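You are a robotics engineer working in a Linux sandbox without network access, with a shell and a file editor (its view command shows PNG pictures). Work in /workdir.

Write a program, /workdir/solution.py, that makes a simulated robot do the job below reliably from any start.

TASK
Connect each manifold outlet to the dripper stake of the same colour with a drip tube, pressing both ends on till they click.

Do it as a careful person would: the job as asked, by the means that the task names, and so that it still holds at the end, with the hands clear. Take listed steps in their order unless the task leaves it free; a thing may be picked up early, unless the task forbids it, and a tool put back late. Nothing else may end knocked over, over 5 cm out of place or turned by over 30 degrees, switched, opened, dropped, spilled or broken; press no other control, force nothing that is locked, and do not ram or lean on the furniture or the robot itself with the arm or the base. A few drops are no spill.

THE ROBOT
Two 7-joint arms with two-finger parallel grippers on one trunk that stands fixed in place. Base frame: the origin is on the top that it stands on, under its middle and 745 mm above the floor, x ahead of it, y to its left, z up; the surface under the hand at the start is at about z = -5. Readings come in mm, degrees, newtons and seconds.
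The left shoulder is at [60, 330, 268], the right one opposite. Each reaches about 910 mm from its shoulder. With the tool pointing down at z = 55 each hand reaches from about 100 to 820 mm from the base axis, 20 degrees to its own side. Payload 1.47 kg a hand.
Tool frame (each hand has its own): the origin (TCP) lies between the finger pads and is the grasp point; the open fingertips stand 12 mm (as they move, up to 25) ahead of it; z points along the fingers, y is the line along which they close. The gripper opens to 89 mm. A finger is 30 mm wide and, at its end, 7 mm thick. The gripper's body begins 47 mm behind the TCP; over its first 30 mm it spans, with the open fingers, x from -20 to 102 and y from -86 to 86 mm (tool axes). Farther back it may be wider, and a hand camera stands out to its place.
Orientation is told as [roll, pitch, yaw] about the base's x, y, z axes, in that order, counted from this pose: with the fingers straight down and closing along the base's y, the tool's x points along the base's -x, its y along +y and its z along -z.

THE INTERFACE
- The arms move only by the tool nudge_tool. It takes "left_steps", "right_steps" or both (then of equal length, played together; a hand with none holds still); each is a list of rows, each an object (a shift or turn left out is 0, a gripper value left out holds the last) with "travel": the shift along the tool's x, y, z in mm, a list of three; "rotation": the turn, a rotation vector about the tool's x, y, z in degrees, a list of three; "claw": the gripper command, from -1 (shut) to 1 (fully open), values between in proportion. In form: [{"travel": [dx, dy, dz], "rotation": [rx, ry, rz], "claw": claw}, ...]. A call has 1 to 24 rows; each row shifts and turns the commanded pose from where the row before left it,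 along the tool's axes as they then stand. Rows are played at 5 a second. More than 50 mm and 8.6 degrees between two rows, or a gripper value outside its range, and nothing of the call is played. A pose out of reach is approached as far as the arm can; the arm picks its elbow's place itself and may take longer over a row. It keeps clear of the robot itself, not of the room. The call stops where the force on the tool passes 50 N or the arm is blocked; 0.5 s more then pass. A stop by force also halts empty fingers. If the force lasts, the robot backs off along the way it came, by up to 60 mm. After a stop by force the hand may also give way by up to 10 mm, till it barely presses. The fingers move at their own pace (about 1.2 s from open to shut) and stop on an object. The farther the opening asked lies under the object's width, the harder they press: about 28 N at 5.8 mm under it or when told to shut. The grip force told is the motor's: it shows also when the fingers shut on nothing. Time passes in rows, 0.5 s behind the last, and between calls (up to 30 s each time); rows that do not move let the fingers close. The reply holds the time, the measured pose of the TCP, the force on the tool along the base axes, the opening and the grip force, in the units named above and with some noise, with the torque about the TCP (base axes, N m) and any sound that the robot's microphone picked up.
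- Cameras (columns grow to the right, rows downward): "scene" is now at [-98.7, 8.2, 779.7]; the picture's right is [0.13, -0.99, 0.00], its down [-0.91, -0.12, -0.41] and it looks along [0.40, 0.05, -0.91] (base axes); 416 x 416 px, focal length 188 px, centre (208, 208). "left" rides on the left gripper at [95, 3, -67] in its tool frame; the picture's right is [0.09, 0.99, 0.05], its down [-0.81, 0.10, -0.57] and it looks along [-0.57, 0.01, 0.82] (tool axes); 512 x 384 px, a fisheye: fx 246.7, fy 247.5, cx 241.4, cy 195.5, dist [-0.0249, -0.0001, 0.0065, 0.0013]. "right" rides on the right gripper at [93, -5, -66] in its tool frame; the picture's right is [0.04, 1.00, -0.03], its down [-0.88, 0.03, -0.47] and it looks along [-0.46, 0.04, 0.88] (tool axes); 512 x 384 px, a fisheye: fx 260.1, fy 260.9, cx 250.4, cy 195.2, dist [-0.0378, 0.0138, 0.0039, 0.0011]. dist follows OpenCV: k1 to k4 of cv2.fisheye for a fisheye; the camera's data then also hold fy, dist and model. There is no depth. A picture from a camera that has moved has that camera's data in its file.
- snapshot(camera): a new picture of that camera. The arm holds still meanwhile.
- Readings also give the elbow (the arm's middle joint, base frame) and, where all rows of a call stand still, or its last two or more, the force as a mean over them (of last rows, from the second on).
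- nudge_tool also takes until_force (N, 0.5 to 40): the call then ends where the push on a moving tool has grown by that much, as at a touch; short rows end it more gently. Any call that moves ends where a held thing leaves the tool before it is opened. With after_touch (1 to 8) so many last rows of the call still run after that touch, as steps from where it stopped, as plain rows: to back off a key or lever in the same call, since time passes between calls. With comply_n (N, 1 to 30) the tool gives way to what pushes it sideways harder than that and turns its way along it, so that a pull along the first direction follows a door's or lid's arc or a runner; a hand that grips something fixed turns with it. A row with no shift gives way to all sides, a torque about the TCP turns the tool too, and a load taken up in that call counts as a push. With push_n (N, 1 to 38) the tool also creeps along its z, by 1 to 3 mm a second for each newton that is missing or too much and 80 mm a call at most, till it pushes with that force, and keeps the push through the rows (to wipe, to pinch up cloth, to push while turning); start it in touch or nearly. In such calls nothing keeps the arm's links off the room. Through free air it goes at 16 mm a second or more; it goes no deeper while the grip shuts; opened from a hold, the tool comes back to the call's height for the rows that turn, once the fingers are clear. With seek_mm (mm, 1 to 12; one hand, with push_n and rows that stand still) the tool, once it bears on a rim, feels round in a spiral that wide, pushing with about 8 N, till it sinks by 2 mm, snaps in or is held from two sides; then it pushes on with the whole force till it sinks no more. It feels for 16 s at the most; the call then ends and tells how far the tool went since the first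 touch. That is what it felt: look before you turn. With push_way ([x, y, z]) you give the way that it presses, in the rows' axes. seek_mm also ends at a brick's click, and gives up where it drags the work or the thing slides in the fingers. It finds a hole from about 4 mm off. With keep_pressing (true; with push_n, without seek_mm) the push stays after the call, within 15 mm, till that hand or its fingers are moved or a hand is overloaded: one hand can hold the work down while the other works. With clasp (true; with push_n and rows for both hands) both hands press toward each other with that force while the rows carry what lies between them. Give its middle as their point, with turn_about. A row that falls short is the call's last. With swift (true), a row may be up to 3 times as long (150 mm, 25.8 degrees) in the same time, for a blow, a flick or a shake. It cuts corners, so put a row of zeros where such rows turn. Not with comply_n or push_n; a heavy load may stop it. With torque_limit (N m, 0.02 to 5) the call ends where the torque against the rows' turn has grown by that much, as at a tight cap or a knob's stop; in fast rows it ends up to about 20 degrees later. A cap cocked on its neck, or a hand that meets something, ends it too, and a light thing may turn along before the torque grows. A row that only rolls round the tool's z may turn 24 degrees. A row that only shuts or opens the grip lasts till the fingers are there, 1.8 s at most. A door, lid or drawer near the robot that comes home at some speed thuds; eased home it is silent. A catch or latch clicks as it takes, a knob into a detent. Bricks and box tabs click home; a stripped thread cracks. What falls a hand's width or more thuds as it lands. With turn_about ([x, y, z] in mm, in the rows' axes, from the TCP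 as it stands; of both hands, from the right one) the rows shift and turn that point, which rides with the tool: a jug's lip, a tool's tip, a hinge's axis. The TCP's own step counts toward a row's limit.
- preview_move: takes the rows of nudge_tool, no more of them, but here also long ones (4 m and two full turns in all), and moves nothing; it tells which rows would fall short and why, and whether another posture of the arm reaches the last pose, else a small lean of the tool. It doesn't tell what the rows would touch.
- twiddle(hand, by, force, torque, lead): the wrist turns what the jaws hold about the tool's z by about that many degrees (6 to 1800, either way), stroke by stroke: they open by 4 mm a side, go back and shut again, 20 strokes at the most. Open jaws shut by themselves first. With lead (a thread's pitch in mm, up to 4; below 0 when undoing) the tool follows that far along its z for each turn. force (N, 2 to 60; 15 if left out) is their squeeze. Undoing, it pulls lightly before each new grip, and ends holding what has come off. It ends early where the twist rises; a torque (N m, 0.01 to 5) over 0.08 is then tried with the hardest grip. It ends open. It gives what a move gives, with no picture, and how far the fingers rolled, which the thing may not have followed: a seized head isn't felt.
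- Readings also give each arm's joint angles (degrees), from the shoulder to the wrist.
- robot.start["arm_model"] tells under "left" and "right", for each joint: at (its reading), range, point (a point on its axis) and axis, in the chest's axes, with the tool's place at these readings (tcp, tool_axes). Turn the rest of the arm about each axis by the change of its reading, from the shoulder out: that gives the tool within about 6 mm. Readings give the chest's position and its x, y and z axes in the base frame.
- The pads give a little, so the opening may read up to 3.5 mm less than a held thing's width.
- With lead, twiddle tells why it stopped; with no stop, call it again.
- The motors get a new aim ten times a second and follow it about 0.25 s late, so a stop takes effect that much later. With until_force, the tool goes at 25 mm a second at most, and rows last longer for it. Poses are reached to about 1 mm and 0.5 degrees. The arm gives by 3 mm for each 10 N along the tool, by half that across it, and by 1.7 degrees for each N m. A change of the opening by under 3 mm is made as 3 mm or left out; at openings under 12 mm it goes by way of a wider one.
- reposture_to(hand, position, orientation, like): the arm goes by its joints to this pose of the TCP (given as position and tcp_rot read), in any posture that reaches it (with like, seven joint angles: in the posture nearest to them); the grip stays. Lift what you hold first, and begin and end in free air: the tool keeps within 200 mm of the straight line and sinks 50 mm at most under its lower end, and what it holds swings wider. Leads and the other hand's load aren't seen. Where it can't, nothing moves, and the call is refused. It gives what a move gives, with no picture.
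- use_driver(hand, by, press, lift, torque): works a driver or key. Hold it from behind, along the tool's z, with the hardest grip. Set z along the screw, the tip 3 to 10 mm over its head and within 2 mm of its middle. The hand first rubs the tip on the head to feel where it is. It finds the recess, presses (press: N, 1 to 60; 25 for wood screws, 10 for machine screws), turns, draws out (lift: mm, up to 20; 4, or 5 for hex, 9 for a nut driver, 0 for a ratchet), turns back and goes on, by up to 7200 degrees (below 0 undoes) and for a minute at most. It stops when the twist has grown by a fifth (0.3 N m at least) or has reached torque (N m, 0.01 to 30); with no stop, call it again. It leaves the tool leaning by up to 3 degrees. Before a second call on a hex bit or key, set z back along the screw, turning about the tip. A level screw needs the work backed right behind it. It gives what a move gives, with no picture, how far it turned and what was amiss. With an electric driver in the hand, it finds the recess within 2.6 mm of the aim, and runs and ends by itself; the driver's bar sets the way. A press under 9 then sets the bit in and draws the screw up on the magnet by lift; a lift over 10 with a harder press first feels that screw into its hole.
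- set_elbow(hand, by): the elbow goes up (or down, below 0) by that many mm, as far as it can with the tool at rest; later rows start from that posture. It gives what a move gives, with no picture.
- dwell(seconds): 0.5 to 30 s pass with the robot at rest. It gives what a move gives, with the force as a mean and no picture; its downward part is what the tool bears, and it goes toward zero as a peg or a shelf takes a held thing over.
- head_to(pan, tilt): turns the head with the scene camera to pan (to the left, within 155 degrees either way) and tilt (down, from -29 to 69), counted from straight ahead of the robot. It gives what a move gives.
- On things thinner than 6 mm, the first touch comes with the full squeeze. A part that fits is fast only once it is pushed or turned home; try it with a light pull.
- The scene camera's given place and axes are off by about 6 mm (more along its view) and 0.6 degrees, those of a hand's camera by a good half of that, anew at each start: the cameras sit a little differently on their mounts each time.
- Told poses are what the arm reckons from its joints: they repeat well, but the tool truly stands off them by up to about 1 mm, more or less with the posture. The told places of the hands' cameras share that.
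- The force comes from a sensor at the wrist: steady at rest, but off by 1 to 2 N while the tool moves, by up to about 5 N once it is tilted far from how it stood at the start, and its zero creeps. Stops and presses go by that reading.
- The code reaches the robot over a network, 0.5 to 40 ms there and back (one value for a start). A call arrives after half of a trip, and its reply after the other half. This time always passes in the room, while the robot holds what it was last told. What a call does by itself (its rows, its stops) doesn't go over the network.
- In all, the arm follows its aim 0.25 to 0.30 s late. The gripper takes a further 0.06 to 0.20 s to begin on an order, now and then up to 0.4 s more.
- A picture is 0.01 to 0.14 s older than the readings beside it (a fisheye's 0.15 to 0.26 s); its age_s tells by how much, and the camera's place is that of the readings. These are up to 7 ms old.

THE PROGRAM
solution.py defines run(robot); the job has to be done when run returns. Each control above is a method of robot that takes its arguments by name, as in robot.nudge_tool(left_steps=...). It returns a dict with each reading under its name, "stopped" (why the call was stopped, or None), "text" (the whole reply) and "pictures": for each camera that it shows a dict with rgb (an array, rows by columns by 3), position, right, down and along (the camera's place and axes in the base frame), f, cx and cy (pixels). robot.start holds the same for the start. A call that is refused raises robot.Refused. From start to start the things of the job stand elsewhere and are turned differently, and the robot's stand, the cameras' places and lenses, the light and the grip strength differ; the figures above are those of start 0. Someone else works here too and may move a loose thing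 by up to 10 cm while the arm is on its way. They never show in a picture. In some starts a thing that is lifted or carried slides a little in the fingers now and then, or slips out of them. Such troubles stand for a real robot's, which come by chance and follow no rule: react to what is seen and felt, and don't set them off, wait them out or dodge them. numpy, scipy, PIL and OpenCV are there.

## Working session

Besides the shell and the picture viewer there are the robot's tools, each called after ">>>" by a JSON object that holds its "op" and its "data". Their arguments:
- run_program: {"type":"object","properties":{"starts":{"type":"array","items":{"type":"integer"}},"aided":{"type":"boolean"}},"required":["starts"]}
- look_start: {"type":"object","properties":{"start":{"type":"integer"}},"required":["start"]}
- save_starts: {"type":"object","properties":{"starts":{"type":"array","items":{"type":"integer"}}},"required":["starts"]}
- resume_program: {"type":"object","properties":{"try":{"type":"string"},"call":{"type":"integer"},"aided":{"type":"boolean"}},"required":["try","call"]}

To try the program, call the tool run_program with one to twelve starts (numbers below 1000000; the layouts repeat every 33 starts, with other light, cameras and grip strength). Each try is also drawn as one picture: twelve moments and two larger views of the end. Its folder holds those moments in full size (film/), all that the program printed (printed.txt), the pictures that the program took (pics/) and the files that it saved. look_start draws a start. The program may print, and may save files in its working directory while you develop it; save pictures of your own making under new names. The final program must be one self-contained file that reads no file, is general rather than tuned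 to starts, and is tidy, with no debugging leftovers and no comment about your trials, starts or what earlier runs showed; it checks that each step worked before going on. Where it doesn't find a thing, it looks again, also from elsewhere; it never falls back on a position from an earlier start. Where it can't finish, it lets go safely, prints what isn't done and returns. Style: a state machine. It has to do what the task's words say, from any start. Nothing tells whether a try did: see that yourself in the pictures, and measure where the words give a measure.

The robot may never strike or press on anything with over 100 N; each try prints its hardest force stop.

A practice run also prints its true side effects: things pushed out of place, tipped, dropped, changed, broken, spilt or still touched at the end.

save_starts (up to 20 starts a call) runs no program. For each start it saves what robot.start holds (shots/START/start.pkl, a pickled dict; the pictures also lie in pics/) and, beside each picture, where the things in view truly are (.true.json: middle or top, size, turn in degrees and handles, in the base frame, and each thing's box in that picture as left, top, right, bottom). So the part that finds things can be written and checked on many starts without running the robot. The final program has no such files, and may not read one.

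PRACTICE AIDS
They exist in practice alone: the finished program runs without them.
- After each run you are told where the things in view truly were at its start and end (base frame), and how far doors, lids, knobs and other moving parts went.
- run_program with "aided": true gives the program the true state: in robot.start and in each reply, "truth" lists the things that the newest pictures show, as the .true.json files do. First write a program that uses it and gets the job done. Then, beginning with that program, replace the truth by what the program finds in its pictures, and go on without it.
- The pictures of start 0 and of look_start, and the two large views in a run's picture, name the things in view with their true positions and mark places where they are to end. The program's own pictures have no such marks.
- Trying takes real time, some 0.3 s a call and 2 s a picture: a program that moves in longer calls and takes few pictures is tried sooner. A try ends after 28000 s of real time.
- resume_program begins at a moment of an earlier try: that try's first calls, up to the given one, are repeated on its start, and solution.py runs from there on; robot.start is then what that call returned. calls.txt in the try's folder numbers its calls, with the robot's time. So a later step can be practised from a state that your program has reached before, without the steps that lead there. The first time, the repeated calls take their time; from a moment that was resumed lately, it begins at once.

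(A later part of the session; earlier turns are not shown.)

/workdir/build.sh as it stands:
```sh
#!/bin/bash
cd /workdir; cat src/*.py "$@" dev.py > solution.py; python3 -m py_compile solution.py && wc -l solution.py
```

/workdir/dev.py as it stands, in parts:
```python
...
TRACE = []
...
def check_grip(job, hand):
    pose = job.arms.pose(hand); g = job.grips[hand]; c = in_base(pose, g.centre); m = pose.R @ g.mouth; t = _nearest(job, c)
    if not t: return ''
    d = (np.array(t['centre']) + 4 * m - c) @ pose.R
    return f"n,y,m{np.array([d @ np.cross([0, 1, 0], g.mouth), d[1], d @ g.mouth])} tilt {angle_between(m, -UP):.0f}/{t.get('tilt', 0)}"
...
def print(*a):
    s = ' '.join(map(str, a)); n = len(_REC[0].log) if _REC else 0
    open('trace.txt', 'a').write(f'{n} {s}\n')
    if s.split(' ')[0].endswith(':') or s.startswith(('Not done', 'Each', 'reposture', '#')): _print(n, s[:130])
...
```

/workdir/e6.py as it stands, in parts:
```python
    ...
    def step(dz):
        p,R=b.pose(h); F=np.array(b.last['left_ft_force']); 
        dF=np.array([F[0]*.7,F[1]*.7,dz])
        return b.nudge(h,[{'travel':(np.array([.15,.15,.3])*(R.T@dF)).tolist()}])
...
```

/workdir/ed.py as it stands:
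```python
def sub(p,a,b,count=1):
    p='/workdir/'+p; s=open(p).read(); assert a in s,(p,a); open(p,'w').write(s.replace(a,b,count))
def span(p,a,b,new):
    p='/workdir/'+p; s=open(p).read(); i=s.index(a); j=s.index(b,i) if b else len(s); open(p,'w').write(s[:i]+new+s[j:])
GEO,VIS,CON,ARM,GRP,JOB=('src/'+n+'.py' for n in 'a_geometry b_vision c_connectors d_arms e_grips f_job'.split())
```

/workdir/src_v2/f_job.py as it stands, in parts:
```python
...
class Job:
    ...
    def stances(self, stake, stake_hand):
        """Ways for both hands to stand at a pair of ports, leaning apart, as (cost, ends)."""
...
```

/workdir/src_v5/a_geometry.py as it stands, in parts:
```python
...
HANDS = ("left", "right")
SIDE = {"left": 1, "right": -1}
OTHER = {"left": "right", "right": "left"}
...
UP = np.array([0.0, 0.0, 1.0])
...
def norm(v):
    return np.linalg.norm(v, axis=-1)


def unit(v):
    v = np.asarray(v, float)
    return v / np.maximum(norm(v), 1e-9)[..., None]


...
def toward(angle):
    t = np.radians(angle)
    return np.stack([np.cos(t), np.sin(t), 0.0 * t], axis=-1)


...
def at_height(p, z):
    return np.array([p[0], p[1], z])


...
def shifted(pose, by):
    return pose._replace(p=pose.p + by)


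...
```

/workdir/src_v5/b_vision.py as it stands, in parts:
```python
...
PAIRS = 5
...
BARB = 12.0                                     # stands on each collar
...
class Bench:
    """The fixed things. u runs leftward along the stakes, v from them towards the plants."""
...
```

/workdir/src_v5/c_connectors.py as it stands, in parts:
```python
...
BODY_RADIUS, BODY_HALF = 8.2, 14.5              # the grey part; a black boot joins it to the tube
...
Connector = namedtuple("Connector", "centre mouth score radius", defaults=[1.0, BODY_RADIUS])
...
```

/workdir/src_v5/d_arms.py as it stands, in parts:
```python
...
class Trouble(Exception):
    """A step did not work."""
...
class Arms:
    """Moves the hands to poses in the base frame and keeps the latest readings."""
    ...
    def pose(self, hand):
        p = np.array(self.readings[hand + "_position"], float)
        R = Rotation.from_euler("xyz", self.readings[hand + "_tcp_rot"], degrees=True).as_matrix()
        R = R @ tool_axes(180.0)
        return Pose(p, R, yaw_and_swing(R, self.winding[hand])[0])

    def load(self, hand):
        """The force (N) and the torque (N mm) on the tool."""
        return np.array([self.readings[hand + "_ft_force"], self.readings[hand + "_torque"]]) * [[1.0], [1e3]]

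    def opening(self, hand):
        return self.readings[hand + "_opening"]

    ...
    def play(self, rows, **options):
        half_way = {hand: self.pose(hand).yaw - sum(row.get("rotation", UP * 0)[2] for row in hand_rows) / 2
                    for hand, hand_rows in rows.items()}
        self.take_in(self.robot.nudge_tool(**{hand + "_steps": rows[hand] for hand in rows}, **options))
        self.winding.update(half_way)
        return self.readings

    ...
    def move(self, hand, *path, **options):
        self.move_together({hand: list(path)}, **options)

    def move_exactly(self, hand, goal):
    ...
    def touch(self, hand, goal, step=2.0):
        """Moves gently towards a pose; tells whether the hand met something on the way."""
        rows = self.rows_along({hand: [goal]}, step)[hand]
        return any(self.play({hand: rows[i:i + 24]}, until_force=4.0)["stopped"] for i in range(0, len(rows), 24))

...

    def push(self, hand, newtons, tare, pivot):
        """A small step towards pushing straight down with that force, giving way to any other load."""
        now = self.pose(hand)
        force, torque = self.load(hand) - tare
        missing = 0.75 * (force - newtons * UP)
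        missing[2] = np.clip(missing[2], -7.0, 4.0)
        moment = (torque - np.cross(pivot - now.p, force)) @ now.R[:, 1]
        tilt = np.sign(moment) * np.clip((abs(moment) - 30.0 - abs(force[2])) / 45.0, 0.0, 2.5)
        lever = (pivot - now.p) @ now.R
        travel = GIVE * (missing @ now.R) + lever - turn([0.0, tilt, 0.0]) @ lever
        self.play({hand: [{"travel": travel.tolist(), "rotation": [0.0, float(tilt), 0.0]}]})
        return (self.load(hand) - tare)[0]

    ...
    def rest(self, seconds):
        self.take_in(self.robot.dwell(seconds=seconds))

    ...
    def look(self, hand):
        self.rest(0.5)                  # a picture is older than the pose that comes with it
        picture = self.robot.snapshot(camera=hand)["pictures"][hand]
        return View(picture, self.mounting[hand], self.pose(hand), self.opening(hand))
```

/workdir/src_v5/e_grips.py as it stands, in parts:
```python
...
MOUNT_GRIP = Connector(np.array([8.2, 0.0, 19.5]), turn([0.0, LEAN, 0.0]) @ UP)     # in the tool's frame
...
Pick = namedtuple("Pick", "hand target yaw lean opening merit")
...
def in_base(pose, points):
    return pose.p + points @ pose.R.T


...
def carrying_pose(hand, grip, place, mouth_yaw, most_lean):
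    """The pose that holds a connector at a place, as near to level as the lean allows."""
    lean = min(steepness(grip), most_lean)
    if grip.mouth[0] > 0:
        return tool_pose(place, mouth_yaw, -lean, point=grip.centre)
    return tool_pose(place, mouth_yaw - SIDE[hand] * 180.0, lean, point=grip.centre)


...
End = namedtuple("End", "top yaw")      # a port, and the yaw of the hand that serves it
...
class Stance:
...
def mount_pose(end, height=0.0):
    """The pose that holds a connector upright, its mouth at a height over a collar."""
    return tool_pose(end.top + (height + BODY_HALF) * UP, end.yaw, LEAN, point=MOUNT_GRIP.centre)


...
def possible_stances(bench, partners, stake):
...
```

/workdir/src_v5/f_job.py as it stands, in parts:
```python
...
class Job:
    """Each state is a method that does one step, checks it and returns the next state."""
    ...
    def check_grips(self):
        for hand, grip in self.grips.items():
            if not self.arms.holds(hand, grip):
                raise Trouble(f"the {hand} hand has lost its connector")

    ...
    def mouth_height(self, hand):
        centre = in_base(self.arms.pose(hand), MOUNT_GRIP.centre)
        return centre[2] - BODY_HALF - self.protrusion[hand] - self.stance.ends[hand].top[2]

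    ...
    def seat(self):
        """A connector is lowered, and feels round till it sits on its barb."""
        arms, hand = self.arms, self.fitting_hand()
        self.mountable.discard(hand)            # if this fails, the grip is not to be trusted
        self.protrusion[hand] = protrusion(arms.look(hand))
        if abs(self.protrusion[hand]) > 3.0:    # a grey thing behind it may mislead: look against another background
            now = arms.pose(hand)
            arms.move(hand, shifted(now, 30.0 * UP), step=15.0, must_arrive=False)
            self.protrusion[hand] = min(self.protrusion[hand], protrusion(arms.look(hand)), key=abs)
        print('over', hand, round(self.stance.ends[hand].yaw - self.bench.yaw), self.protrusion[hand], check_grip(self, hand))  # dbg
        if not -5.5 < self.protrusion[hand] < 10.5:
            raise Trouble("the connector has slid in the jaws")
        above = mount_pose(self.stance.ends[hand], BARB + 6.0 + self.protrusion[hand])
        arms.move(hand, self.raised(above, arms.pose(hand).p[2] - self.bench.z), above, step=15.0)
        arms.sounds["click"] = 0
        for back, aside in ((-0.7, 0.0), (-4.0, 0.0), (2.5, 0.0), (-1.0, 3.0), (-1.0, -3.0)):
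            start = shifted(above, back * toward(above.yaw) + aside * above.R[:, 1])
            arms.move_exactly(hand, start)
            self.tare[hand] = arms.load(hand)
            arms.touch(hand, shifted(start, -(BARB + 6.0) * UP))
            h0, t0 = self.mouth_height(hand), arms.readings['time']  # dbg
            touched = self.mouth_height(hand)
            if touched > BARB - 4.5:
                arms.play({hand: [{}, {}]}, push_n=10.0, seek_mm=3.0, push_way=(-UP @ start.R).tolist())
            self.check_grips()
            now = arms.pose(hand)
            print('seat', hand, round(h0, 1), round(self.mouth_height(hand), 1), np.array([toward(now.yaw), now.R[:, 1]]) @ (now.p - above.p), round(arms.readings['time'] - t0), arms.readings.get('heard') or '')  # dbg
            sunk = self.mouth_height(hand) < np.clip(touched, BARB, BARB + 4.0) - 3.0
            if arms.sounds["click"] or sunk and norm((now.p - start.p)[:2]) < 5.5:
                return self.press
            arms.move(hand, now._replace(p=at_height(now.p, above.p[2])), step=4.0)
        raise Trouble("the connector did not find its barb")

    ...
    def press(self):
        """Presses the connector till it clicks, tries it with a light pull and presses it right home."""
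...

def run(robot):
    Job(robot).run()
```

```bash
cd /workdir && grep -n "^BARB\|^BODY\|^TUBE_R" src/*.py; grep " over " runs/034_start48/trace.txt | head -5; python - <<'E'
import sys; sys.path.insert(0,'/workdir')
from ed import *
sub(ARM,'''    def push(self, hand, newtons, tare, pivot):''','''    def circle(self, hand, radius):
        """Takes a hand once round a small level circle and back to its middle."""
        points = np.pad(radius * toward(np.arange(0.0, 361.0, 45.0)), ((1, 1), (0, 0)))
        self.play({hand: [{"travel": step.tolist()} for step in np.diff(points, axis=0) @ self.pose(hand).R]})

    def push(self, hand, newtons, tare, pivot):''')
import pickle
s,l=pickle.load(open('runs/034_start48/log.pkl','rb')); n=l[329][3]
top,yaw=n['ends']['right']
open('e12.py','w').write(f'''

def run(robot):
    arms = Arms(robot); hand = 'right'; end = End(np.array({top.tolist()}), {yaw}); arms.winding[hand] = {yaw}
    H = lambda: in_base(arms.pose(hand), MOUNT_GRIP.centre)[2] - BODY_HALF - end.top[2]
    above = mount_pose(end, BARB + 6.0); ax = np.array([toward(above.yaw), above.R[:, 1]])
    def go(a, b):
        now = arms.pose(hand); start = shifted(above, np.array([a, b]) @ ax)
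        arms.move(hand, now._replace(p=at_height(now.p, above.p[2])), start, step=6.0)
        tare = arms.load(hand)
        arms.touch(hand, shifted(start, -(BARB + 6.0) * UP)); return tare
    def S(tare): return f"{{H():.1f}}{{ax @ (arms.pose(hand).p - above.p)}}F{{np.r_[ax @ (arms.load(hand) - tare)[0], (arms.load(hand) - tare)[0][2]].round().astype(int)}}"
    G = []
    for a in (-5, -3, -1, 1, 3):
        row = []
        for b in (-4, -2, 0, 2, 4):
            go(a, b); row.append(H()); G.append((H(), a, b))
        print('# grid', a, np.array(row))
    G = np.array(sorted(G)[:4]); c = G[:, 1:].mean(0); print('# centre', c)
    for r, ang in product((2.5, 4.0, 5.5), (0, 90, 180, 270)):
        tare = go(*(c + r * toward(ang + r * 20)[:2])); out = [S(tare)]
        for radius in (3.0, 4.5, 6.0):
            for _ in range(2): arms.push(hand, 7.0, tare, end.top + 8.0 * UP)
            out.append('p' + S(tare))
            if H() < 7.5: break
            arms.circle(hand, radius); out.append('c' + S(tare))
        print('w', r, ang + r * 20, *out)
        if arms.sounds['click']: print('# click'); break
''')
E
./build.sh e12.py
```

```text
src/b_vision.py:133:BARB = 12.0                                     # stands on each collar
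src/c_connectors.py:3:BODY_RADIUS, BODY_HALF = 8.2, 14.5              # the grey part; a black boot joins it to the tube
src/c_connectors.py:4:TUBE_RADIUS = 2.8
124 over left -245 0.0 n,y,m[2.2 0.4 0.5] tilt 0/1
185 over left -245 -0.5 n,y,m[ 2.1  0.6 -0. ] tilt 0/2
223 over right -102 0.0 n,y,m[ 0.7 -0.5  0.1] tilt 0/3
328 over right 190 -1.0 n,y,m[-0.5 -0.4  0.3] tilt 0/5
343 over left 108 0.0 n,y,m[0.4 0.  0.6] tilt 0/1
1672 solution.py
```

>>> {"op": "resume_program", "data": {"try": "034_start48", "call": 330, "aided": true}}

```text
start 48: the program ran to its end; ended at 636 s after 147 calls; force stops 0; side effects: drip tube a is still touched; drip tube b is still touched; drip tube is still touched; picture: runs/035_start48/film.png
truly, at the start (base frame, mm): drip tube middle [8.0, 174.0, 1.0]; drip tube middle [256.0, 247.0, 1.0]; tube connector middle [236.0, 161.0, 6.0], turned 170.0 degrees; tube connector middle [278.0, 162.0, 6.0], turned 3.0 degrees; drip tube middle [529.0, 147.0, 1.0]; tube connector middle [428.0, 160.0, 6.0], turned -79.0 degrees; tube connector middle [488.0, 53.0, 6.0], turned 139.0 degrees; drip tube middle [332.0, -455.0, 3.0]; tube connector middle [238.0, -441.0, 6.0], turned 59.0 degrees; tube connector middle [310.0, -357.0, 7.0], turned 102.0 degrees; drip tube middle [398.0, -444.0, 1.0]; tube connector middle [385.0, -348.0, 6.0], turned 172.0 degrees; tube connector middle [468.0, -382.0, 6.0], turned -30.0 degrees; white daisy plant middle [546.0, 487.0, 156.0], turned 8.0 degrees; white daisy nursery pot middle [548.0, 493.0, 58.0], turned -85.0 degrees
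truly, at the end (base frame, mm): drip tube middle [8.0, 174.0, 1.0]; tube connector middle [100.0, 168.0, 6.0], turned -112.0 degrees; drip tube middle [256.0, 247.0, 1.0]; tube connector middle [236.0, 161.0, 6.0], turned 170.0 degrees; tube connector middle [278.0, 162.0, 6.0], turned 3.0 degrees; drip tube middle [254.0, -50.0, 186.0]; tube connector middle [196.0, -44.0, 79.0], turned -91.0 degrees; tube connector middle [326.0, -76.0, 142.0], turned -55.0 degrees; drip tube middle [332.0, -454.0, 1.0]; tube connector middle [311.0, -357.0, 7.0], turned 135.0 degrees; drip tube middle [273.0, -179.0, 172.0]; tube connector middle [224.0, -191.0, 72.0], turned -77.0 degrees; tube connector middle [338.0, -150.0, 114.0], turned -60.0 degrees
10 # grid -5 [11.4 11.3 10.8 11.  11.2]
20 # grid -3 [11.5 11.   9.8  9.  11.2]
30 # grid -1 [11.4 11.8 10.1 10.3 11.7]
40 # grid 1 [12.  12.  12.2 11.9 11.8]
50 # grid 3 [12.3 12.1 12.1 12.3 12.2]
50 # centre [-2.  1.]
calls 147 real 579 cpu 2
```

```bash
cd /workdir && grep " w " runs/035_start48/trace.txt | sed 's/  */ /g; s/\[ /[/g' | cut -c1-330
```

```text
60 w 2.5 50.0 11.6[-0.2 3.2]F[0 1 1] p11.6[-0.1 3.1]F[0 -1 6] c10.3[-0.5 1.4]F[-3 0 1] p9.2[-1.6 1.1]F[-4 0 3] c7.9[-1.5 0.9]F[-2 0 3] p7.4[-1.3 0.8]F[-3 0 3]
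67 w 2.5 140.0 8.7[-2.9 1.4]F[2 -2 0] p7.7[-2.5 1. ]F[0 -1 6] c7.3[-2.7 0.8]F[-1 2 2] p5.6[-2.4 0.9]F[-1 0 5]
74 w 2.5 230.0 8.9[-3.1 0.9]F[3 0 2] p8.3[-3.1 1.1]F[-1 1 4] c7.6[-3.1 1. ]F[1 1 5] p6.6[-3.6 1.3]F[0 -2 8]
85 w 2.5 320.0 11.3[0.3 -0.4]F[0 0 0] p11.3[0.7 -0.2]F[-1 -3 9] c10.8[-0. -1.1]F[-2 -3 7] p10.7[-0.1 -1.3]F[0 -1 6] c10.5[-0.9 -3.5]F[-5 -3 7] p10.5[-1. -3.6]F[-2 0 6] c8.6[-3.3 -9.1]F[-6 -9 3]
92 w 4.0 80.0 10.4[0.5 7. ]F[0 0 1] p10.3[0.8 7.2]F[-2 -1 5] c9.8[3.1 8.1]F[5 2 4] p5.2[5.3 7.6]F[2 1 1]
99 w 4.0 170.0 7.5[-5.8 1.4]F[0 0 0] p7.5[-4.2 1. ]F[1 2 2] c7.1[-4.3 1. ]F[3 1 3] p6.3[-4.2 0.9]F[0 0 6]
109 w 4.0 260.0 9.7[-2.9 -2.9]F[0 0 0] p9.7[-2.5 -2.7]F[1 -3 10] c9.3[-3.2 -4.2]F[-5 -1 4] p9.7[-2.8 -5. ]F[-1 1 3] c8.4[-4.2 -9.1]F[-3 -5 1] p5.6[-2. -10.5]F[0 -1 0]
119 w 4.0 350.0 10.4[1.3 -0.2]F[0 0 0] p10.4[1.8 -0.2]F[-1 1 4] c10.1[2. -2.2]F[1 -3 8] p10.1[2. -2.3]F[0 -1 6] c7.6[2.8 -6.4]F[5 -8 8] p6.3[5. -6.4]F[0 0 0]
129 w 5.5 110.0 8.8[-4.2 6.9]F[0 0 1] p8.7[-4.1 7. ]F[-2 0 4] c8.6[-5.1 5.8]F[-2 -2 6] p8.6[-5.1 5.7]F[-2 0 5] c5.2[-5.7 1.6]F[-3 -4 1] p4.5[-5.8 1.3]F[-1 -1 4]
133 w 5.5 200.0 6.9[-6.2 0.9]F[1 2 0] p4.0[-5.1 1.3]F[0 -1 7]
140 w 5.5 290.0 9.6[0.2 -3.7]F[1 0 1] p9.7[1.1 -3.6]F[0 -1 6] c6.8[1.5 -6.5]F[2 -3 1] p2.9[4.3 -6.7]F[0 0 0]
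147 w 5.5 380.0 9.9[2.8 3.4]F[0 0 0] p9.9[3. 3.7]F[2 -3 8] c6.7[4.5 3.1]F[5 -1 3] p2.9[6.3 2.7]F[0 0 0]
```

```bash
cd /workdir && python - <<'E'
import sys; sys.path.insert(0,'/workdir')
from ed import *
span(ARM,'    def circle(self','    def push(self, hand, newtons, tare, pivot):','')
span(JOB,'''        for back, aside in ((-0.7, 0.0)''','''        raise Trouble("the connector did not find its barb")''','''        rim = -np.inf
        for probe in range(12):                 # spread like the seeds of a sunflower
            start = shifted(above, 2.1 * np.sqrt(probe) * toward(above.yaw + 137.5 * probe) - 0.5 * toward(above.yaw))
            arms.move_exactly(hand, start)
            self.tare[hand] = arms.load(hand)
            arms.touch(hand, shifted(start, -(BARB + 6.0) * UP))
            h0, t0 = self.mouth_height(hand), arms.readings['time']  # dbg
            rim = max(rim, self.mouth_height(hand))
            self.push(hand, 11.0, 7)
            self.check_grips()
            now = arms.pose(hand)
            print('seat', hand, probe, round(h0, 1), round(self.mouth_height(hand), 1), np.array([toward(now.yaw), now.R[:, 1]]) @ (now.p - above.p), round(arms.readings['time'] - t0), arms.readings.get('heard') or '', *TRACE); TRACE.clear()  # dbg
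            if arms.sounds["click"] or rim - 9.5 < self.mouth_height(hand) < max(rim - 2.5, BARB - 4.5):
                return self.press
            arms.move(hand, now._replace(p=at_height(now.p, above.p[2] + 4.0)), step=5.0, must_arrive=False)
''')
sub(JOB,'"""A connector is lowered, and feels round till it sits on its barb."""','"""A connector is set down lightly at one spot after another, till it sinks onto its barb."""')
E
python - <<'E'
import pickle,sys
s,l=pickle.load(open('/workdir/runs/034_start48/log.pkl','rb')); n=l[329][3]
top,yaw=n['ends']['right']
open('/workdir/e13.py','w').write(f'''

def run(robot):
    job = Job(robot); arms = job.arms; hand = 'right'; top = np.array({top.tolist()}); arms.winding[hand] = {yaw}
    job.bench = Bench(np.array({n['tops'].tolist()}))
    for h, m in { {h:m.tolist() for h,m in n['mounting'].items()} }.items(): arms.mounting[h][:] = m
    job.grips = dict(left=MOUNT_GRIP, right=MOUNT_GRIP)
    ax = np.array([toward({yaw}), arms.pose(hand).R[:, 1]])
    for r, ang in [(0, 0), (2.2, 0), (2.2, 90), (2.2, 180), (2.2, 270), (3.5, 45), (3.5, 165), (3.5, 285), (5, 0), (5, 120), (5, 240), (2, 45)]:
        off = (np.array([-1.7, 1.0]) + r * toward(ang)[:2]) @ ax
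        job.stance = Stance(0, 'left', dict(right=End(top + off, {yaw})), 0, None, False)
        print('offset', r, ang)
        try: job.seat()
        except Trouble as t: print('#', t)
        if arms.sounds['click'] or r == 2: break
        now = arms.pose(hand); arms.move(hand, shifted(now, 25 * UP), step=5.0, must_arrive=False)
    job.press()
''')
E
./build.sh e13.py; cut -c1-200 runs/034_start83/trace.txt | grep -v " press \| plan \|  no [0-9]" | head -60
```

```text
1655 solution.py
51 ports [5, 5] 0.27 0.029 [2 0 1 4 3] [ 354.9 -149.9    0.7] 4
72 seen 10 90
77 pick left [191.7 153.3   8.9] 8.2 -47.0 0.0 38.0 50.0 moved 1 4 err[-2.1  2.2  0.9] dtilt 0
92 hang l S [ 2.1 38.8 -0.7] [ 29.7  19.4 -93.5] 0.24 err[-1.3 -1.2  3.8] dtilt -2
96     refit 0.26 err[-0.6  0.8  2. ] dtilt 1
102      held 16.0 n,y,m[ 2.2 -0.1  2.2] tilt 24/23
115 hang r MO [-0.3 -7.8 -3.5] [ -7.1 -37.3 -92.5] 0.37 err[ 0.5 -0.5  0.9] dtilt -1
119     refit 0.37 err[ 0.6 -0.7  0.7] dtilt -0
125      held 16.0 n,y,m[0.7 0.5 0.5] tilt 23/23
128 bring: the left hand fell short of [ 357. -217.  158.]
134   no bring 102 115 ["r4robot's b+", "r3robot's b+", "r3robot's b+"]
137   no bring 108 130 ["r4robot's b+", "r3robot's b+", "r3robot's b+"]
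140   no bring 102 130 ["r4robot's b+", "r3robot's b+", "r3robot's b+"]
143   no bring 108 115 ["r4robot's b+", "r3robot's b+", "r3robot's b+"]
146   no bring 108 150 ["r4robot's b+", "r3robot's b+", "r3robot's b+"]
149   no bring 102 150 ["r4robot's b+", "r3robot's b+", "r3robot's b+"]
152   no bring 108 170 ["r4robot's b", "r3robot's b", "r4robot's b"]
155   no bring 102 170 ["r4robot's b", "r3robot's b", "r4robot's b"]
155 bring: the ports are out of reach
170 # laid left 8.2 45 15.0
174 back right 160 10
176 back left 160 15
188 seen 10 84
193 pick right [ 579.2 -346.7    8.9] 8.2 87.0 0.0 38.0 49.0 moved 4 2 err[-0.1 -1.7  0.9] dtilt 0
208 hang r S [-6.9 46.1  5.3] [-39.4  15.6 -90.6] 0.45 err[-0.5 -0.5  1.6] dtilt 1
212     refit 0.42 err[-0.5  0.4  1.5] dtilt 1
218      held 16.0 n,y,m[-0.6 -0.1  0.3] tilt 25/24
231 hang l MO [-2.  -6.   4.5] [  5.9 -39.4 -91.7] 0.26 err[-0.4  2.   1.9] dtilt -1
235     refit 0.24 err[-0.5  3.2  0.7] dtilt 1
241      held 15.7 n,y,m[ 3.6 -0.6  0.5] tilt 24/24
247 over left -230 -0.5 n,y,m[-1.2  0.3  0.8] tilt 0/2
251 seat left 10.0 6.1 [-0.2 -1.1] 10 
280 over right -108 -1.5 n,y,m[ 3.4  0.4 -0.4] tilt 0/2
284 seat right 10.3 5.3 [-3.5 -0.3] 5 
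307 back left 166 50
312 back right 161 46
323 joined 3 {'click': 1}
327 seen 7 54
339 seen 8 62
344 pick left [234.5 122.9   8.9] 8.2 -122.0 0.0 38.0 50.0 moved 3 1 err[1.6 2.3 0.9] dtilt 0
359 hang l O [ 20.2 -50.   -4.6] [ 52.8  -8.  -84.6] 0.26 err[ 0.2 -0.5  2.5] dtilt 3
363     refit 0.32 err[ 0.2 -0.9  2.9] dtilt 4
370      held 15.7 n,y,m[ 0.4 -0.3  1.7] tilt 33/29
382 hang r MS [-13.   10.5  -9.1] [-54.6  -0.8 -83.8] 0.26 err[0.  0.8 0.9] dtilt 1
386     refit 0.23 err[ 0.2 -0.1  0.3] dtilt -0
394      held 15.7 n,y,m[1.1 0.1 0.7] tilt 33/33
407 hang l MO [  3.9 -13.6  -6.4] [  6.1 -53.6 -84.2] 0.41 err[0.2 2.5 1.7] dtilt -0
411     refit 0.32 err[-0.3  2.4  0.5] dtilt 0
419      held 16.0 n,y,m[ 2.8 -1.  -0. ] tilt 33/32
425 over left -245 0.0 n,y,m[0.4 0.1 0.9] tilt 0/2
429 seat left 9.9 5.7 [-1.  -0.7] 8 
455 over right -108 -0.5 n,y,m[ 2.6 -0.3 -0.1] tilt 0/2
461 seat right 9.6 5.5 [-2.7  0. ] 8 
486 back right 160 45
491 back left 161 47
502 joined 4 {'click': 1}
506 seen 6 50
511 pick left [547.6  26.5   8.9] 8.2 -125.0 0.0 30.0 33.0 moved 4 -2 err[1.9 2.8 0.9] dtilt 0
526 hang l S [ 55.   67.1 -16. ] [ 30.2  -7.  -95.1] 0.03 err[ 14.7  29.4 -11.4] dtilt -6
526 take: the hanging connector is not to be seen
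```

>>> {"op": "resume_program", "data": {"try": "034_start48", "call": 330, "aided": true}}

```text
start 48: the program ran to its end; ended at 695 s after 292 calls; force stops 0; side effects: drip tube a is still touched; drip tube b is still touched; drip tube is still touched; picture: runs/036_start48/film.png
truly, at the start (base frame, mm): drip tube middle [8.0, 174.0, 1.0]; drip tube middle [256.0, 247.0, 1.0]; tube connector middle [236.0, 161.0, 6.0], turned 170.0 degrees; tube connector middle [278.0, 162.0, 6.0], turned 3.0 degrees; drip tube middle [529.0, 147.0, 1.0]; tube connector middle [428.0, 160.0, 6.0], turned -79.0 degrees; tube connector middle [488.0, 53.0, 6.0], turned 139.0 degrees; drip tube middle [332.0, -455.0, 3.0]; tube connector middle [238.0, -441.0, 6.0], turned 59.0 degrees; tube connector middle [310.0, -357.0, 7.0], turned 102.0 degrees; drip tube middle [398.0, -444.0, 1.0]; tube connector middle [385.0, -348.0, 6.0], turned 172.0 degrees; tube connector middle [468.0, -382.0, 6.0], turned -30.0 degrees; white daisy plant middle [546.0, 487.0, 156.0], turned 8.0 degrees; white daisy nursery pot middle [548.0, 493.0, 58.0], turned -85.0 degrees
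truly, at the end (base frame, mm): drip tube middle [8.0, 174.0, 1.0]; drip tube middle [256.0, 247.0, 1.0]; tube connector middle [236.0, 161.0, 6.0], turned 170.0 degrees; drip tube middle [250.0, -53.0, 183.0]; tube connector middle [203.0, -43.0, 72.0], turned -84.0 degrees; tube connector middle [326.0, -76.0, 142.0], turned -54.0 degrees; drip tube middle [332.0, -454.0, 1.0]; tube connector middle [238.0, -440.0, 6.0], turned -121.0 degrees; tube connector middle [311.0, -357.0, 7.0], turned 135.0 degrees; drip tube middle [273.0, -179.0, 172.0]; tube connector middle [224.0, -191.0, 72.0], turned -77.0 degrees; tube connector middle [338.0, -150.0, 114.0], turned -60.0 degrees
calls 292 real 770 cpu 2
```

```bash
cd /workdir && grep -v " over " runs/036_start48/trace.txt | sed 's/  */ /g; s/\[ /[/g; s/seat right //' | cut -c1-150; grep " over " runs/036_start48/trace.txt | cut -d' ' -f5- | paste - - -
```

```text
0 offset 0 0
11 0 12.4 6.9 [0.6 -0.3] 4 5/10.2/0 7/9.4/1 7/7.4/1 7/7.4/1 12/6.9/1
12 offset 2.2 0
22 0 11.5 6.5 [-2.4 -0.3] 4 0/10.5/0 5/7.6/-1 9/7.2/-1 9/6.8/-1 11/6.5/-1
23 offset 2.2 90
35 0 11.3 6.2 [0.3 -2.7] 5 12/11.1/0 5/9.4/0 7/8.9/0 8/8.0/0 6/6.8/0 9/6.4/0 8/6.2/0
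36 offset 2.2 180
50 0 11.2 6.2 [0.6 -0.1] 6 13/11.2/0 3/10.0/-0 7/8.1/-0 4/6.5/-1 13/6.2/-1 8/6.2/-1 13/6.2/-1
51 offset 2.2 270
63 0 12.0 6.5 [-0.4 2.1] 6 4/10.7/0 6/9.3/0 8/6.8/0 9/6.8/0 12/6.7/1 9/6.7/1 12/6.5/1
64 offset 3.5 45
77 0 14.0 14.0 [0.3 0.2] 5 9/14.0/0 11/14.0/0 7/13.9/0 16/14.0/0 5/13.9/1 15/13.9/1 8/14.0/2
87 1 11.6 7.2 [-3.5 -2.6] 5 4/10.7/0 7/9.8/-0 6/9.3/-0 6/7.8/0 14/7.3/-0 6/7.3/0 17/7.2/-0
88 offset 3.5 165
100 0 12.2 9.1 [1.2 -1.1] 5 12/12.3/1 6/12.4/1 16/12.3/1 6/12.1/0 17/12.1/0 3/10.3/-1 8/9.1/-1
101 offset 3.5 285
113 0 12.9 13.0 [-0.6 -0.6] 5 8/12.9/1 14/12.9/1 5/13.0/1 16/13.0/1 9/13.0/1 9/13.0/1 16/13.0/1
119 1 12.6 12.7 [-2.1 -0.9] 2 9/12.7/0 11/12.6/0 12/12.7/0
127 2 11.2 6.8 [-1.9 2.9] 4 4/10.1/1 7/8.4/1 8/8.0/1 7/6.9/1 12/6.8/1
128 offset 5 0
137 0 14.3 14.3 [0.2 1. ] 2 8/14.3/0 10/14.3/1
146 1 14.0 13.9 [-1.5 -1.2] 3 12/14.0/0 8/13.9/0 10/14.0/0 11/13.9/0
158 2 13.8 13.9 [1. 3.] 5 10/14.1/0 10/14.1/1 8/14.0/2 15/14.0/2 9/14.0/3 9/14.0/3 15/13.9/3
168 3 14.0 14.0 [2.5 -3.6] 4 11/14.0/0 7/14.0/0 11/14.1/0 8/14.0/0 12/14.0/0
180 4 11.2 6.9 [-5.9 -0.4] 5 4/10.6/0 8/9.1/0 6/8.7/0 9/7.1/0 7/7.2/0 13/7.0/1 10/6.9/1
181 offset 5 120
192 0 12.6 12.6 [-0.4 -0.1] 4 8/12.5/1 13/12.5/1 6/12.6/1 14/12.6/1 12/12.6/1
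198 1 12.0 11.9 [-2.6 -1.4] 2 10/12.0/0 10/11.9/-0 10/11.9/-1
205 2 12.6 12.6 [-0.6 3.6] 3 9/12.6/0 6/12.6/-0 18/12.5/-0 10/12.6/0
215 3 11.8 7.2 [0.7 -4.4] 5 5/9.7/0 7/8.9/0 9/8.5/0 8/8.5/-0 8/7.2/-0 12/7.2/-0 9/7.2/-0
216 offset 5 240
230 0 12.9 12.6 [-1.9 0.5] 5 10/12.9/-0 8/12.8/-0 12/12.7/-1 9/12.7/-2 9/12.7/-2 16/12.6/-2 6/12.6/-2
241 1 12.4 12.5 [-2.4 -1.3] 5 11/12.4/-0 5/12.4/0 15/12.5/0 9/12.5/0 9/12.5/0 13/12.4/-0 10/12.5/0
251 2 11.0 7.3 [-0.9 4.1] 6 6/9.9/0 6/9.6/-0 10/7.4/-2 9/7.4/-2 13/7.4/-2 5/7.4/-3 20/7.3/-3
252 offset 2 45
263 0 13.6 13.5 [-0.3 0.2] 5 9/13.6/0 10/13.5/0 12/13.6/0 9/13.5/1 11/13.6/1 11/13.5/1
271 1 10.3 7.6 [-2.9 -1.6] 4 6/9.9/1 8/9.0/0 6/7.6/1 12/7.6/0 12/7.6/0
292 press right 17/7.0/1 26/6.5/1 30/6.0/2 37/5.8/3 33/5.4/4 36/4.7/4 23/1.2/6 snap 17/0.4/8 11/0.1/10 6/0.2/10 -0/0.2/9 0/0.3/10 -5/0.2/10 7/0.2/11 1
-1.5 n,y,m[-0.3  0.5 -0.4] tilt 0/5	-1.0 n,y,m[-0.5  0.3 -0. ] tilt 0/7	-0.5 n,y,m[-1.   0.3  0.1] tilt 1/8
-0.5 n,y,m[-0.8 -0.4 -0.3] tilt 0/7	-1.5 n,y,m[-0.7 -0.3 -0.4] tilt 2/12	-2.0 n,y,m[-0.9  0.2 -0.8] tilt 0/10
-2.0 n,y,m[-0.  -0.1 -0.2] tilt 1/11	-1.5 n,y,m[-1.1  0.2 -0.4] tilt 1/13	-2.0 n,y,m[ 0.1 -0.1 -0. ] tilt 0/12
-2.0 n,y,m[-1.  -0.  -0.2] tilt 0/11	-2.5 n,y,m[-0.3  0.7 -0.8] tilt 1/13	-2.5 n,y,m[-0.1 -0.  -0.9] tilt 3/16
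```

```bash
cd /workdir && cut -c1-130 runs/034_start83/trace.txt | grep -v " press \| plan \|  no [0-9]\| back \| seen [0-9]\|no take" | awk '$1>800' | sed 's/  */ /g; s/\[ /[/g; s/the hanging connector is//' | head -90
```

```text
816 joined 1 {'click': 1}
861 pick right [294.1 -493.3 3.5] 2.8 89.0 18.0 20.0 2.0 moved 19 -2 err[2.1 -98.3 -4.5] dtilt 0
874 # laid right 2.8 -18 45.0
896 pick right [581.1 -251.2 8.9] 8.2 52.0 0.0 38.0 44.0 moved 5 -1 err[-1.4 -1. 0.9] dtilt 0
911 hang r O [-3.2 15.9 47.5] [-73.4 -7.4 -67.5] 0.26 err[0. 0.7 0.9] dtilt 1
915 refit 0.23 err[0.1 0.6 0.8] dtilt 0
923 held 15.7 n,y,m[-1. 0.1 0.1] tilt 47/47
937 hang l MS [-11.4 2.4 48.6] [57.6 18.2 -79.7] 0.05 err[7.4 -54.1 20.5] dtilt 16
937 take:  not to be seen
954 hang l MS [35.3 23.6 28.4] [-38.7 19.7 -90.1] 0.32 err[0.3 1.7 0.7] dtilt 5
960 refit 0.01 err[-17.2 6.4 15.5] dtilt -8
960 take:  not where it was seen
977 hang l MS [31.9 -23.7 31.1] [13.6 32.6 -93.6] 0.27 err[-1. -1.8 3.6] dtilt -0
981 refit 0.23 err[-1. -2.2 3.6] dtilt 0
987 held 16.0 n,y,m[-2. -0.3 4.1] tilt 21/21
1000 hang r MO [-16.6 -2.4 64.3] [49.2 -32.3 -80.9] 0.16 err[1.9 -1.6 6.2] dtilt -8
1012 take:  out of reach
1029 hang r MO [-16.3 -5.8 65. ] [56.5 -18.3 -80.5] 0.37 err[1. -3.9 7. ] dtilt -8
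1041 take:  out of reach
1058 hang r MO [-17.1 -10. 63.1] [64.1 -8.4 -76.3] 0.37 err[0.4 -4.3 5.8] dtilt -3
1070 take:  out of reach
1084 # laid right 8.2 45 45.0
1114 pick left [542. -134.1 8.9] 8.2 10.0 0.0 38.0 25.0 moved 4 5 err[-3.1 -1.4 -0.1] dtilt -4
1129 hang l S [88.9 25.7 62.1] [97.4 8.9 -20.8] 0.08 err[41.8 28. -106.3] dtilt 21
1129 take:  not to be seen
1146 hang l S [76.4 33.4 76. ] [68.3 43.4 -58.8] 0.08 err[1.8 43.1 -88.9] dtilt -2
1146 take:  not to be seen
1163 hang l S [-69.9 -24.6 68.2] [93. 36.5 3.8] 0.16 err[32.5 -104.6 -91.3] dtilt 43
1168 refit 0.0 err[33.4 -102.2 -91.5] dtilt 47
1168 take:  not where it was seen
1181 # laid left 8.2 0 45.0
1211 pick left [503.3 68.3 8.9] 8.2 0.0 18.0 38.0 36.0 moved 2 -1 err[-4.7 -0.7 0.9] dtilt 0
1226 hang l S [15.4 4.1 44.7] [-24.8 74. -62.4] 0.17 err[-1. 1.9 0.9] dtilt 1
1230 refit 0.17 err[-1.6 0.6 1.6] dtilt -1
1237 held 16.0 n,y,m[4.5 1.6 20.5] tilt 49/45
1251 hang r MO [-11.6 -58.7 65.8] [16.6 10.2 -98.1] 0.3 err[0.6 -1.1 0.4] dtilt -2
1253 take: the left hand fell short of [518. -98. 259.]
1270 hang r MO [-30.3 -46.4 66.4] [16.4 -1.1 -98.6] 0.25 err[0.5 0.1 1. ] dtilt -3
1274 take: the left hand fell short of [525. -118. 260.]
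1310 pick left [548.5 -176.7 8.9] 8.2 -107.0 -18.0 38.0 24.0 moved 5 -1 err[0.6 2.1 0.9] dtilt 2
1325 hang l S [46.7 3.1 27.6] [-7.5 34.9 -93.4] 0.08 err[-0.4 -0.5 3.1] dtilt -1
1325 take:  not to be seen
1342 hang l S [39.2 32.2 25.9] [-20.1 31.9 -92.6] 0.27 err[0.2 2.4 1.3] dtilt -1
1346 refit 0.13 err[0.4 3. 0.4] dtilt 5
1354 held 15.7 n,y,m[5. -0.1 2.2] tilt 28/23
1367 hang r MO [51.7 -101.1 -39.5] [96.1 -1.2 -27.8] 0.05 err[127.9 6.3 -11.7] dtilt 73
1367 take:  not to be seen
1384 hang r MO [-44.6 -3.9 53.9] [70.7 -48.1 -51.9] 0.08 err[-1.2 -29.5 -56.3] dtilt 39
1384 take:  not to be seen
1401 hang r MO [-75.6 10.1 50.2] [-71.5 4. -69.8] 0.05 err[15.3 -55. -59.3] dtilt 25
1401 take:  not to be seen
1415 # laid right 8.2 45 45.0
1461 pick left [577.1 -90. 3.5] 2.8 -75.0 0.0 20.0 -10.0 moved 5 5 err[12.1 49.9 -4.5] dtilt 0
1473 # laid left 2.8 0 45.0
1503 pick left [610.4 137.4 8.9] 8.2 -3.0 -18.0 38.0 43.0 moved 5 7 err[-2.6 -0.4 -0.1] dtilt -4
1518 hang l S [-50.7 -17.6 62. ] [88.4 46.5 5.2] 0.11 err[0.9 -121.9 -104.4] dtilt 41
1523 refit 0.03 err[3.5 -115.6 -108.9] dtilt 52
1523 take:  not where it was seen
1540 hang l S [-62.2 -21.5 66.9] [59.7 26.4 -75.7] 0.05 err[-41.6 -131.4 -93.4] dtilt -9
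1540 take:  not to be seen
1557 hang l S [99.6 76. -28.9] [78.8 51.5 -33.7] 0.07 err[121.6 58.4 -186.8] dtilt 23
1557 take:  not to be seen
1570 # laid left 8.2 18 45.0
1600 pick left [505.7 85. 8.9] 8.2 -2.0 0.0 38.0 45.0 moved 3 0 err[-2.3 -0.1 0.9] dtilt 1
1615 hang l S [11.8 2.3 54.1] [-9.8 74.7 -65.7] 0.19 err[-2.6 -0.4 3.4] dtilt -2
1619 refit 0.19 err[-0.6 0.6 1.6] dtilt -1
1625 held 16.4 n,y,m[1. 0.8 14. ] tilt 50/50
1639 hang r MO [-10.1 -52.9 68.8] [20.8 6.1 -97.6] 0.26 err[0.4 0.6 1.4] dtilt 2
1641 take: the left hand fell short of [526. -98. 264.]
1658 hang r MO [-29. -46. 30.7] [17.5 -21.9 -96. ] 0.42 err[0.6 0.4 1.3] dtilt -1
1663 refit 0.41 err[0.5 0.9 1.7] dtilt -0
1670 held 15.7 n,y,m[-5.7 0.1 11.3] tilt 17/17
1678 over right 150 1.5 n,y,m[3.8 0.1 11. ] tilt 0/48
1683 seat right 12.1 -1.1 [7.3 8.5] 9 
1687 seat right 13.3 4.6 [0.4 7.7] 8 
1690 seat right 6.7 6.7 [2.7 0.2] 0 
1695 press: the connector did not click on
1708 # laid left 8.2 45 15.0
1720 Not done: stake 1 from the left is not connected to its outlet.
```

```bash
cd /workdir && cat show.py && python show.py 34 83 4 0.7 861 896 911 937 1000 1029 1114 1129 1163 1226 1251 1518
```

```text
# show.py run start cols scale call call ... : the pictures taken at (or just before) these calls
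exec(open('/workdir/off.py').read())
A,V=load(sys.argv[1],sys.argv[2]); cols=int(sys.argv[3]); k=float(sys.argv[4]); ims=[]
for c in map(int,sys.argv[5:]):
    v=[v for v in V if v.call<c][-1]; im=cv2.resize(bgr(v),None,fx=k,fy=k,interpolation=cv2.INTER_AREA)
    cv2.putText(im,f'{v.call+1} {v.hand} {v.note["state"]}',(3,14),0,0.5,(0,255,255),1); ims.append(im)
while len(ims)%cols: ims.append(ims[0]*0)
cv2.imwrite('/workdir/v/a.png',np.vstack([np.hstack(ims[i:i+cols]) for i in range(0,len(ims),cols)]))
```

View /workdir/v/a.png

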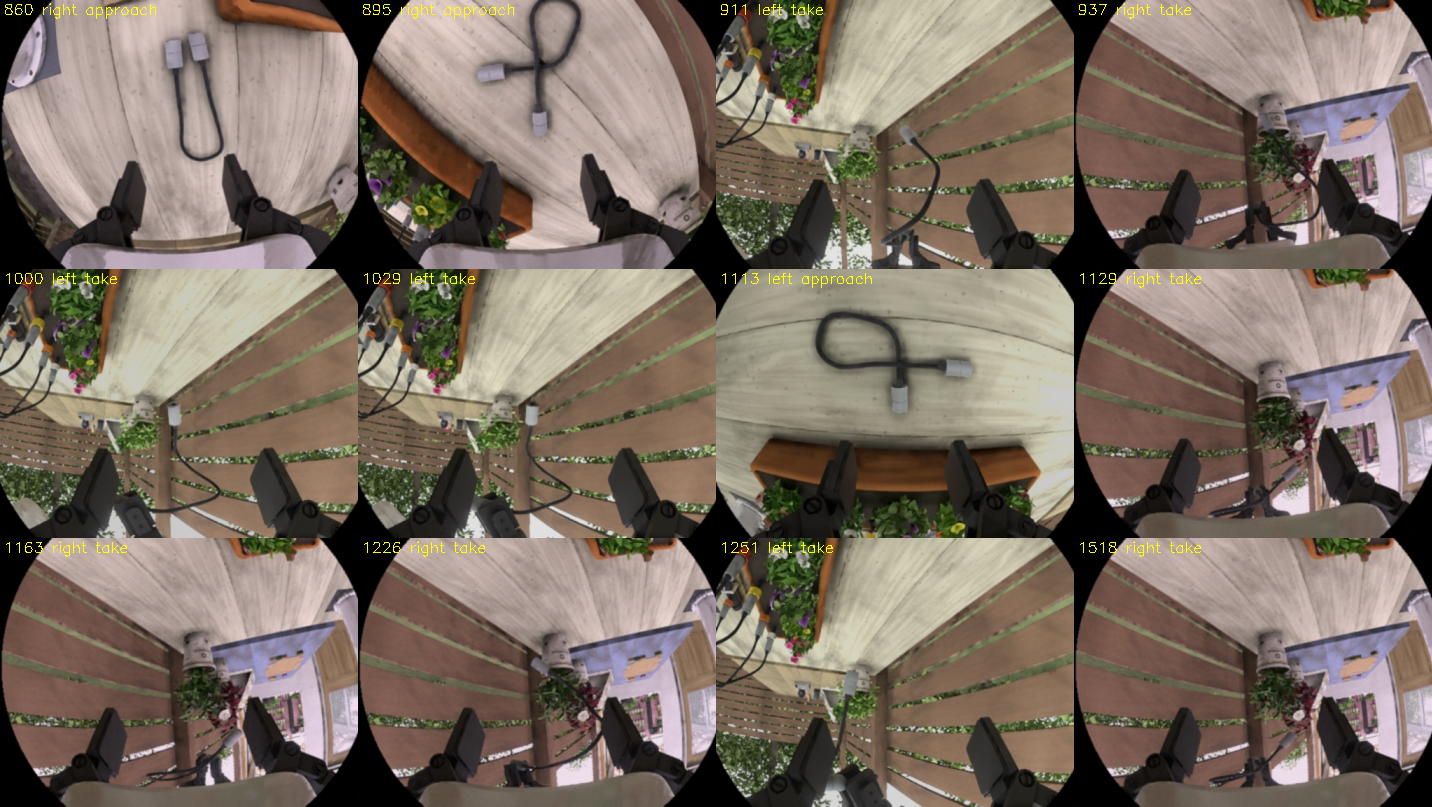

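```bash
cd /workdir && cat > t42.py <<'E'
import glob,re
for f in sorted(glob.glob('runs/0[23]*/trace.txt')):
    if int(f[5:8])<26: continue
    L=open(f).read().splitlines(); out=None
    for l in L:
        w=l.replace('[',' ').replace(']',' ').split()
        if w[1]=='pick' and float(w[6])<3:
            out=out or [f[5:-10]]; out.append(f'{w[0]}:'+('STRETCH' if float(w[6]) else 'PART'))
        elif out and w[1]=='pick': out.append('pick')
        elif out and w[1]=='hang': out.append(f'{float(w[6]):.0f}')
        elif out and w[1] in('joined','Not'): print(*out[:22],w[1]); out=None
E
python t42.py; python - <<'E'
import pickle
s,l=pickle.load(open('/workdir/runs/034_start83/log.pkl','rb'))
print([(i+1,l[i][0],l[i][3]['state']) for i in range(917,926)])
n=l[923][3]; print(n['grips'],n['ends'])
open('/workdir/e14.py','w').write(f'''

def straighten(self):
    arms, bench = self.arms, self.bench
    hand, = self.mountable
    holder = OTHER[hand]
    outward = bench.yaw + SIDE[hand] * 90.0
    held = in_base(arms.pose(holder), self.grips[holder].centre)
    near, far = (carrying_pose(hand, MOUNT_GRIP, held + d * unit(toward(outward) - 0.45 * UP), outward, 10.0) for d in (270.0, 420.0))
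    arms.move(hand, near, step=25.0)
    print('# touch', arms.touch(hand, far, step=4.0), norm(in_base(arms.pose(hand), MOUNT_GRIP.centre) - held), arms.load(hand)[0])
    arms.robot.snapshot(camera='scene'); arms.look(hand); print('     held', arms.opening(hand), check_grip(self, hand))
    arms.rest(2.0)
    arms.move(hand, near, step=25.0)
    arms.robot.snapshot(camera='scene')
    return self.let_go

def run(robot):
    job = Job(robot); job.bench = Bench(np.array({n['tops'].tolist()})); job.partners = np.array([2, 0, 1, 4, 3])
    for h, m in { {h:m.tolist() for h,m in n['mounting'].items()} }.items(): job.arms.mounting[h][:] = m
    job.stances = [possible_stances(job.bench, job.partners, stake) for stake in range(PAIRS)]
    job.joined = {{1, 2, 3, 4}}
    yaws = { {h:float(e[1]) for h,e in n['ends'].items()} }
    job.stance = min((s for s in job.stances[0] if s.stake_hand == 'left'), key=lambda s: sum(abs(s.ends[h].yaw - yaws[h]) for h in HANDS))
    job.grips = dict(right=Connector(np.array({n['grips']['right'][0].tolist()}), np.array({n['grips']['right'][1].tolist()})), left=MOUNT_GRIP)
    job.pick = Pick('right', job.grips['right'], 0, 0, 38, 0)
    job.mountable = {{'left'}}
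    job.arms.winding = dict(left=90, right=-90)
    Job.straighten = straighten
    job.survey = job.straighten
    job.run()
''')
E
./build.sh e14.py
```

```text
026_start13 496:STRETCH 521:STRETCH pick 86 84 68 104 56 33 -2 joined
026_start16 547:STRETCH 573:STRETCH pick -4 -6 joined
026_start5 577:STRETCH 602:STRETCH pick pick 799:STRETCH pick 880:STRETCH 904:STRETCH 960:STRETCH 1004:STRETCH 1036:STRETCH pick 1098:STRETCH 1130:STRETCH 1208:STRETCH 1232:STRETCH pick 12 8 5 joined
026_start6 518:STRETCH 543:STRETCH pick 91 105 14 joined
027_start17 578:STRETCH pick Not
027_start18 305:STRETCH pick -2 -14 joined
027_start18 452:STRETCH pick 9 -1 joined
027_start5 595:STRETCH pick 3 -6 joined
027_start8 583:STRETCH pick -5 -10 joined
027_start9 411:STRETCH pick Not
029_start42 594:STRETCH pick -17 -27 joined
029_start50 589:STRETCH pick 16 10 joined
030_start38 937:STRETCH pick 5 2 6 -2 joined
030_start46 547:STRETCH Not
033_start46 68:PART pick 29 40 20 joined
034_start49 643:PART pick -4 -3 3 joined
034_start51 372:PART pick -7 -6 joined
034_start71 730:STRETCH 777:PART pick 7 7 joined
034_start75 698:STRETCH 744:PART pick -10 -9 joined
034_start79 640:STRETCH 687:PART pick 4 7 joined
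034_start83 861:STRETCH pick 48 49 28 31 64 65 63 pick 62 76 68 pick 45 66 66 pick 28 26 -40 Not
[(918, 'nudge_tool', 'take'), (919, 'nudge_tool', 'take'), (920, 'dwell', 'take'), (921, 'snapshot', 'take'), (922, 'dwell', 'take'), (923, 'snapshot', 'take'), (924, 'nudge_tool', 'let_go'), (925, 'nudge_tool', 'let_go'), (926, 'nudge_tool', 'let_go')]
{'right': (array([8.43312203e-03, 3.32824018e-01, 1.76775060e+01]), array([-0.99997435,  0.0015913 , -0.00698404]), np.float32(1.049139), 8.2), 'left': (array([ 8.2,  0. , 19.5]), array([0.70710678, 0.        , 0.70710678]), 1.0, 8.2)} {'left': (array([345.44599111,  -1.15714041,  96.32933698]), np.float64(111.63256254131977)), 'right': (array([ 237.98242808, -157.30591329,   54.70067306]), np.float64(153.63256254131977))}
1669 solution.py
```

>>> {"op": "resume_program", "data": {"try": "034_start83", "call": 923, "aided": true}}

```text
start 83: the program ran to its end; ended at 1463 s after 328 calls; force stops 0; side effects: none; picture: runs/037_start83/film.png
truly, at the start (base frame, mm): drip tube middle [112.0, 199.0, 4.0]; tube connector middle [130.0, 107.0, 8.0], turned 29.0 degrees; tube connector middle [191.0, 154.0, 8.0], turned -149.0 degrees; drip tube middle [316.0, 174.0, 4.0]; tube connector middle [235.0, 124.0, 8.0], turned -31.0 degrees; tube connector middle [319.0, 78.0, 8.0], turned 157.0 degrees; drip tube middle [551.0, 109.0, 4.0]; tube connector middle [503.0, 32.0, 8.0], turned -14.0 degrees; tube connector middle [548.0, 27.0, 8.0], turned -34.0 degrees; drip tube middle [316.0, -479.0, 4.0]; tube connector middle [292.0, -399.0, 8.0], turned 4.0 degrees; tube connector middle [318.0, -392.0, 8.0], turned -180.0 degrees; drip tube middle [544.0, -429.0, 4.0]; tube connector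 middle [522.0, -341.0, 8.0], turned 175.0 degrees; tube connector middle [579.0, -349.0, 8.0], turned 2.0 degrees; white daisy plant middle [623.0, 391.0, 159.0], turned 3.0 degrees
truly, at the end (base frame, mm): drip tube middle [277.0, -56.0, 170.0]; tube connector middle [231.0, -58.0, 73.0], turned -125.0 degrees; tube connector middle [351.0, -75.0, 114.0], turned -80.0 degrees; drip tube middle [301.0, -243.0, 168.0]; tube connector middle [240.0, -207.0, 73.0], turned -162.0 degrees; tube connector middle [364.0, -300.0, 114.0], turned -106.0 degrees; drip tube middle [292.0, -99.0, 162.0]; tube connector middle [235.0, -108.0, 73.0], turned -112.0 degrees; tube connector middle [355.0, -150.0, 114.0], turned -96.0 degrees; drip tube middle [291.0, -80.0, 161.0]; tube connector middle [346.0, -1.0, 114.0], turned 47.0 degrees; tube connector middle [238.0, -157.0, 73.0], turned 30.0 degrees; drip tube middle [289.0, -246.0, 171.0]; tube connector middle [244.0, -257.0, 73.0], turned -141.0 degrees; tube connector middle [360.0, -225.0, 114.0], turned -116.0 degrees; white daisy plant middle [623.0, 391.0, 159.0], turned 3.0 degrees
2 # touch True 317.7136984020162 [-0.5 -1.1  0.8]
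20 take: the hanging connector is out of reach
69 take: the hanging connector is out of reach
95 take: the hanging connector is out of reach
120 take: the hanging connector is out of reach
135 # laid right 8.2 45 45.0
193 take: the hanging connector is out of reach
328 Each outlet is connected to its stake.
calls 328 real 762 cpu 18
```

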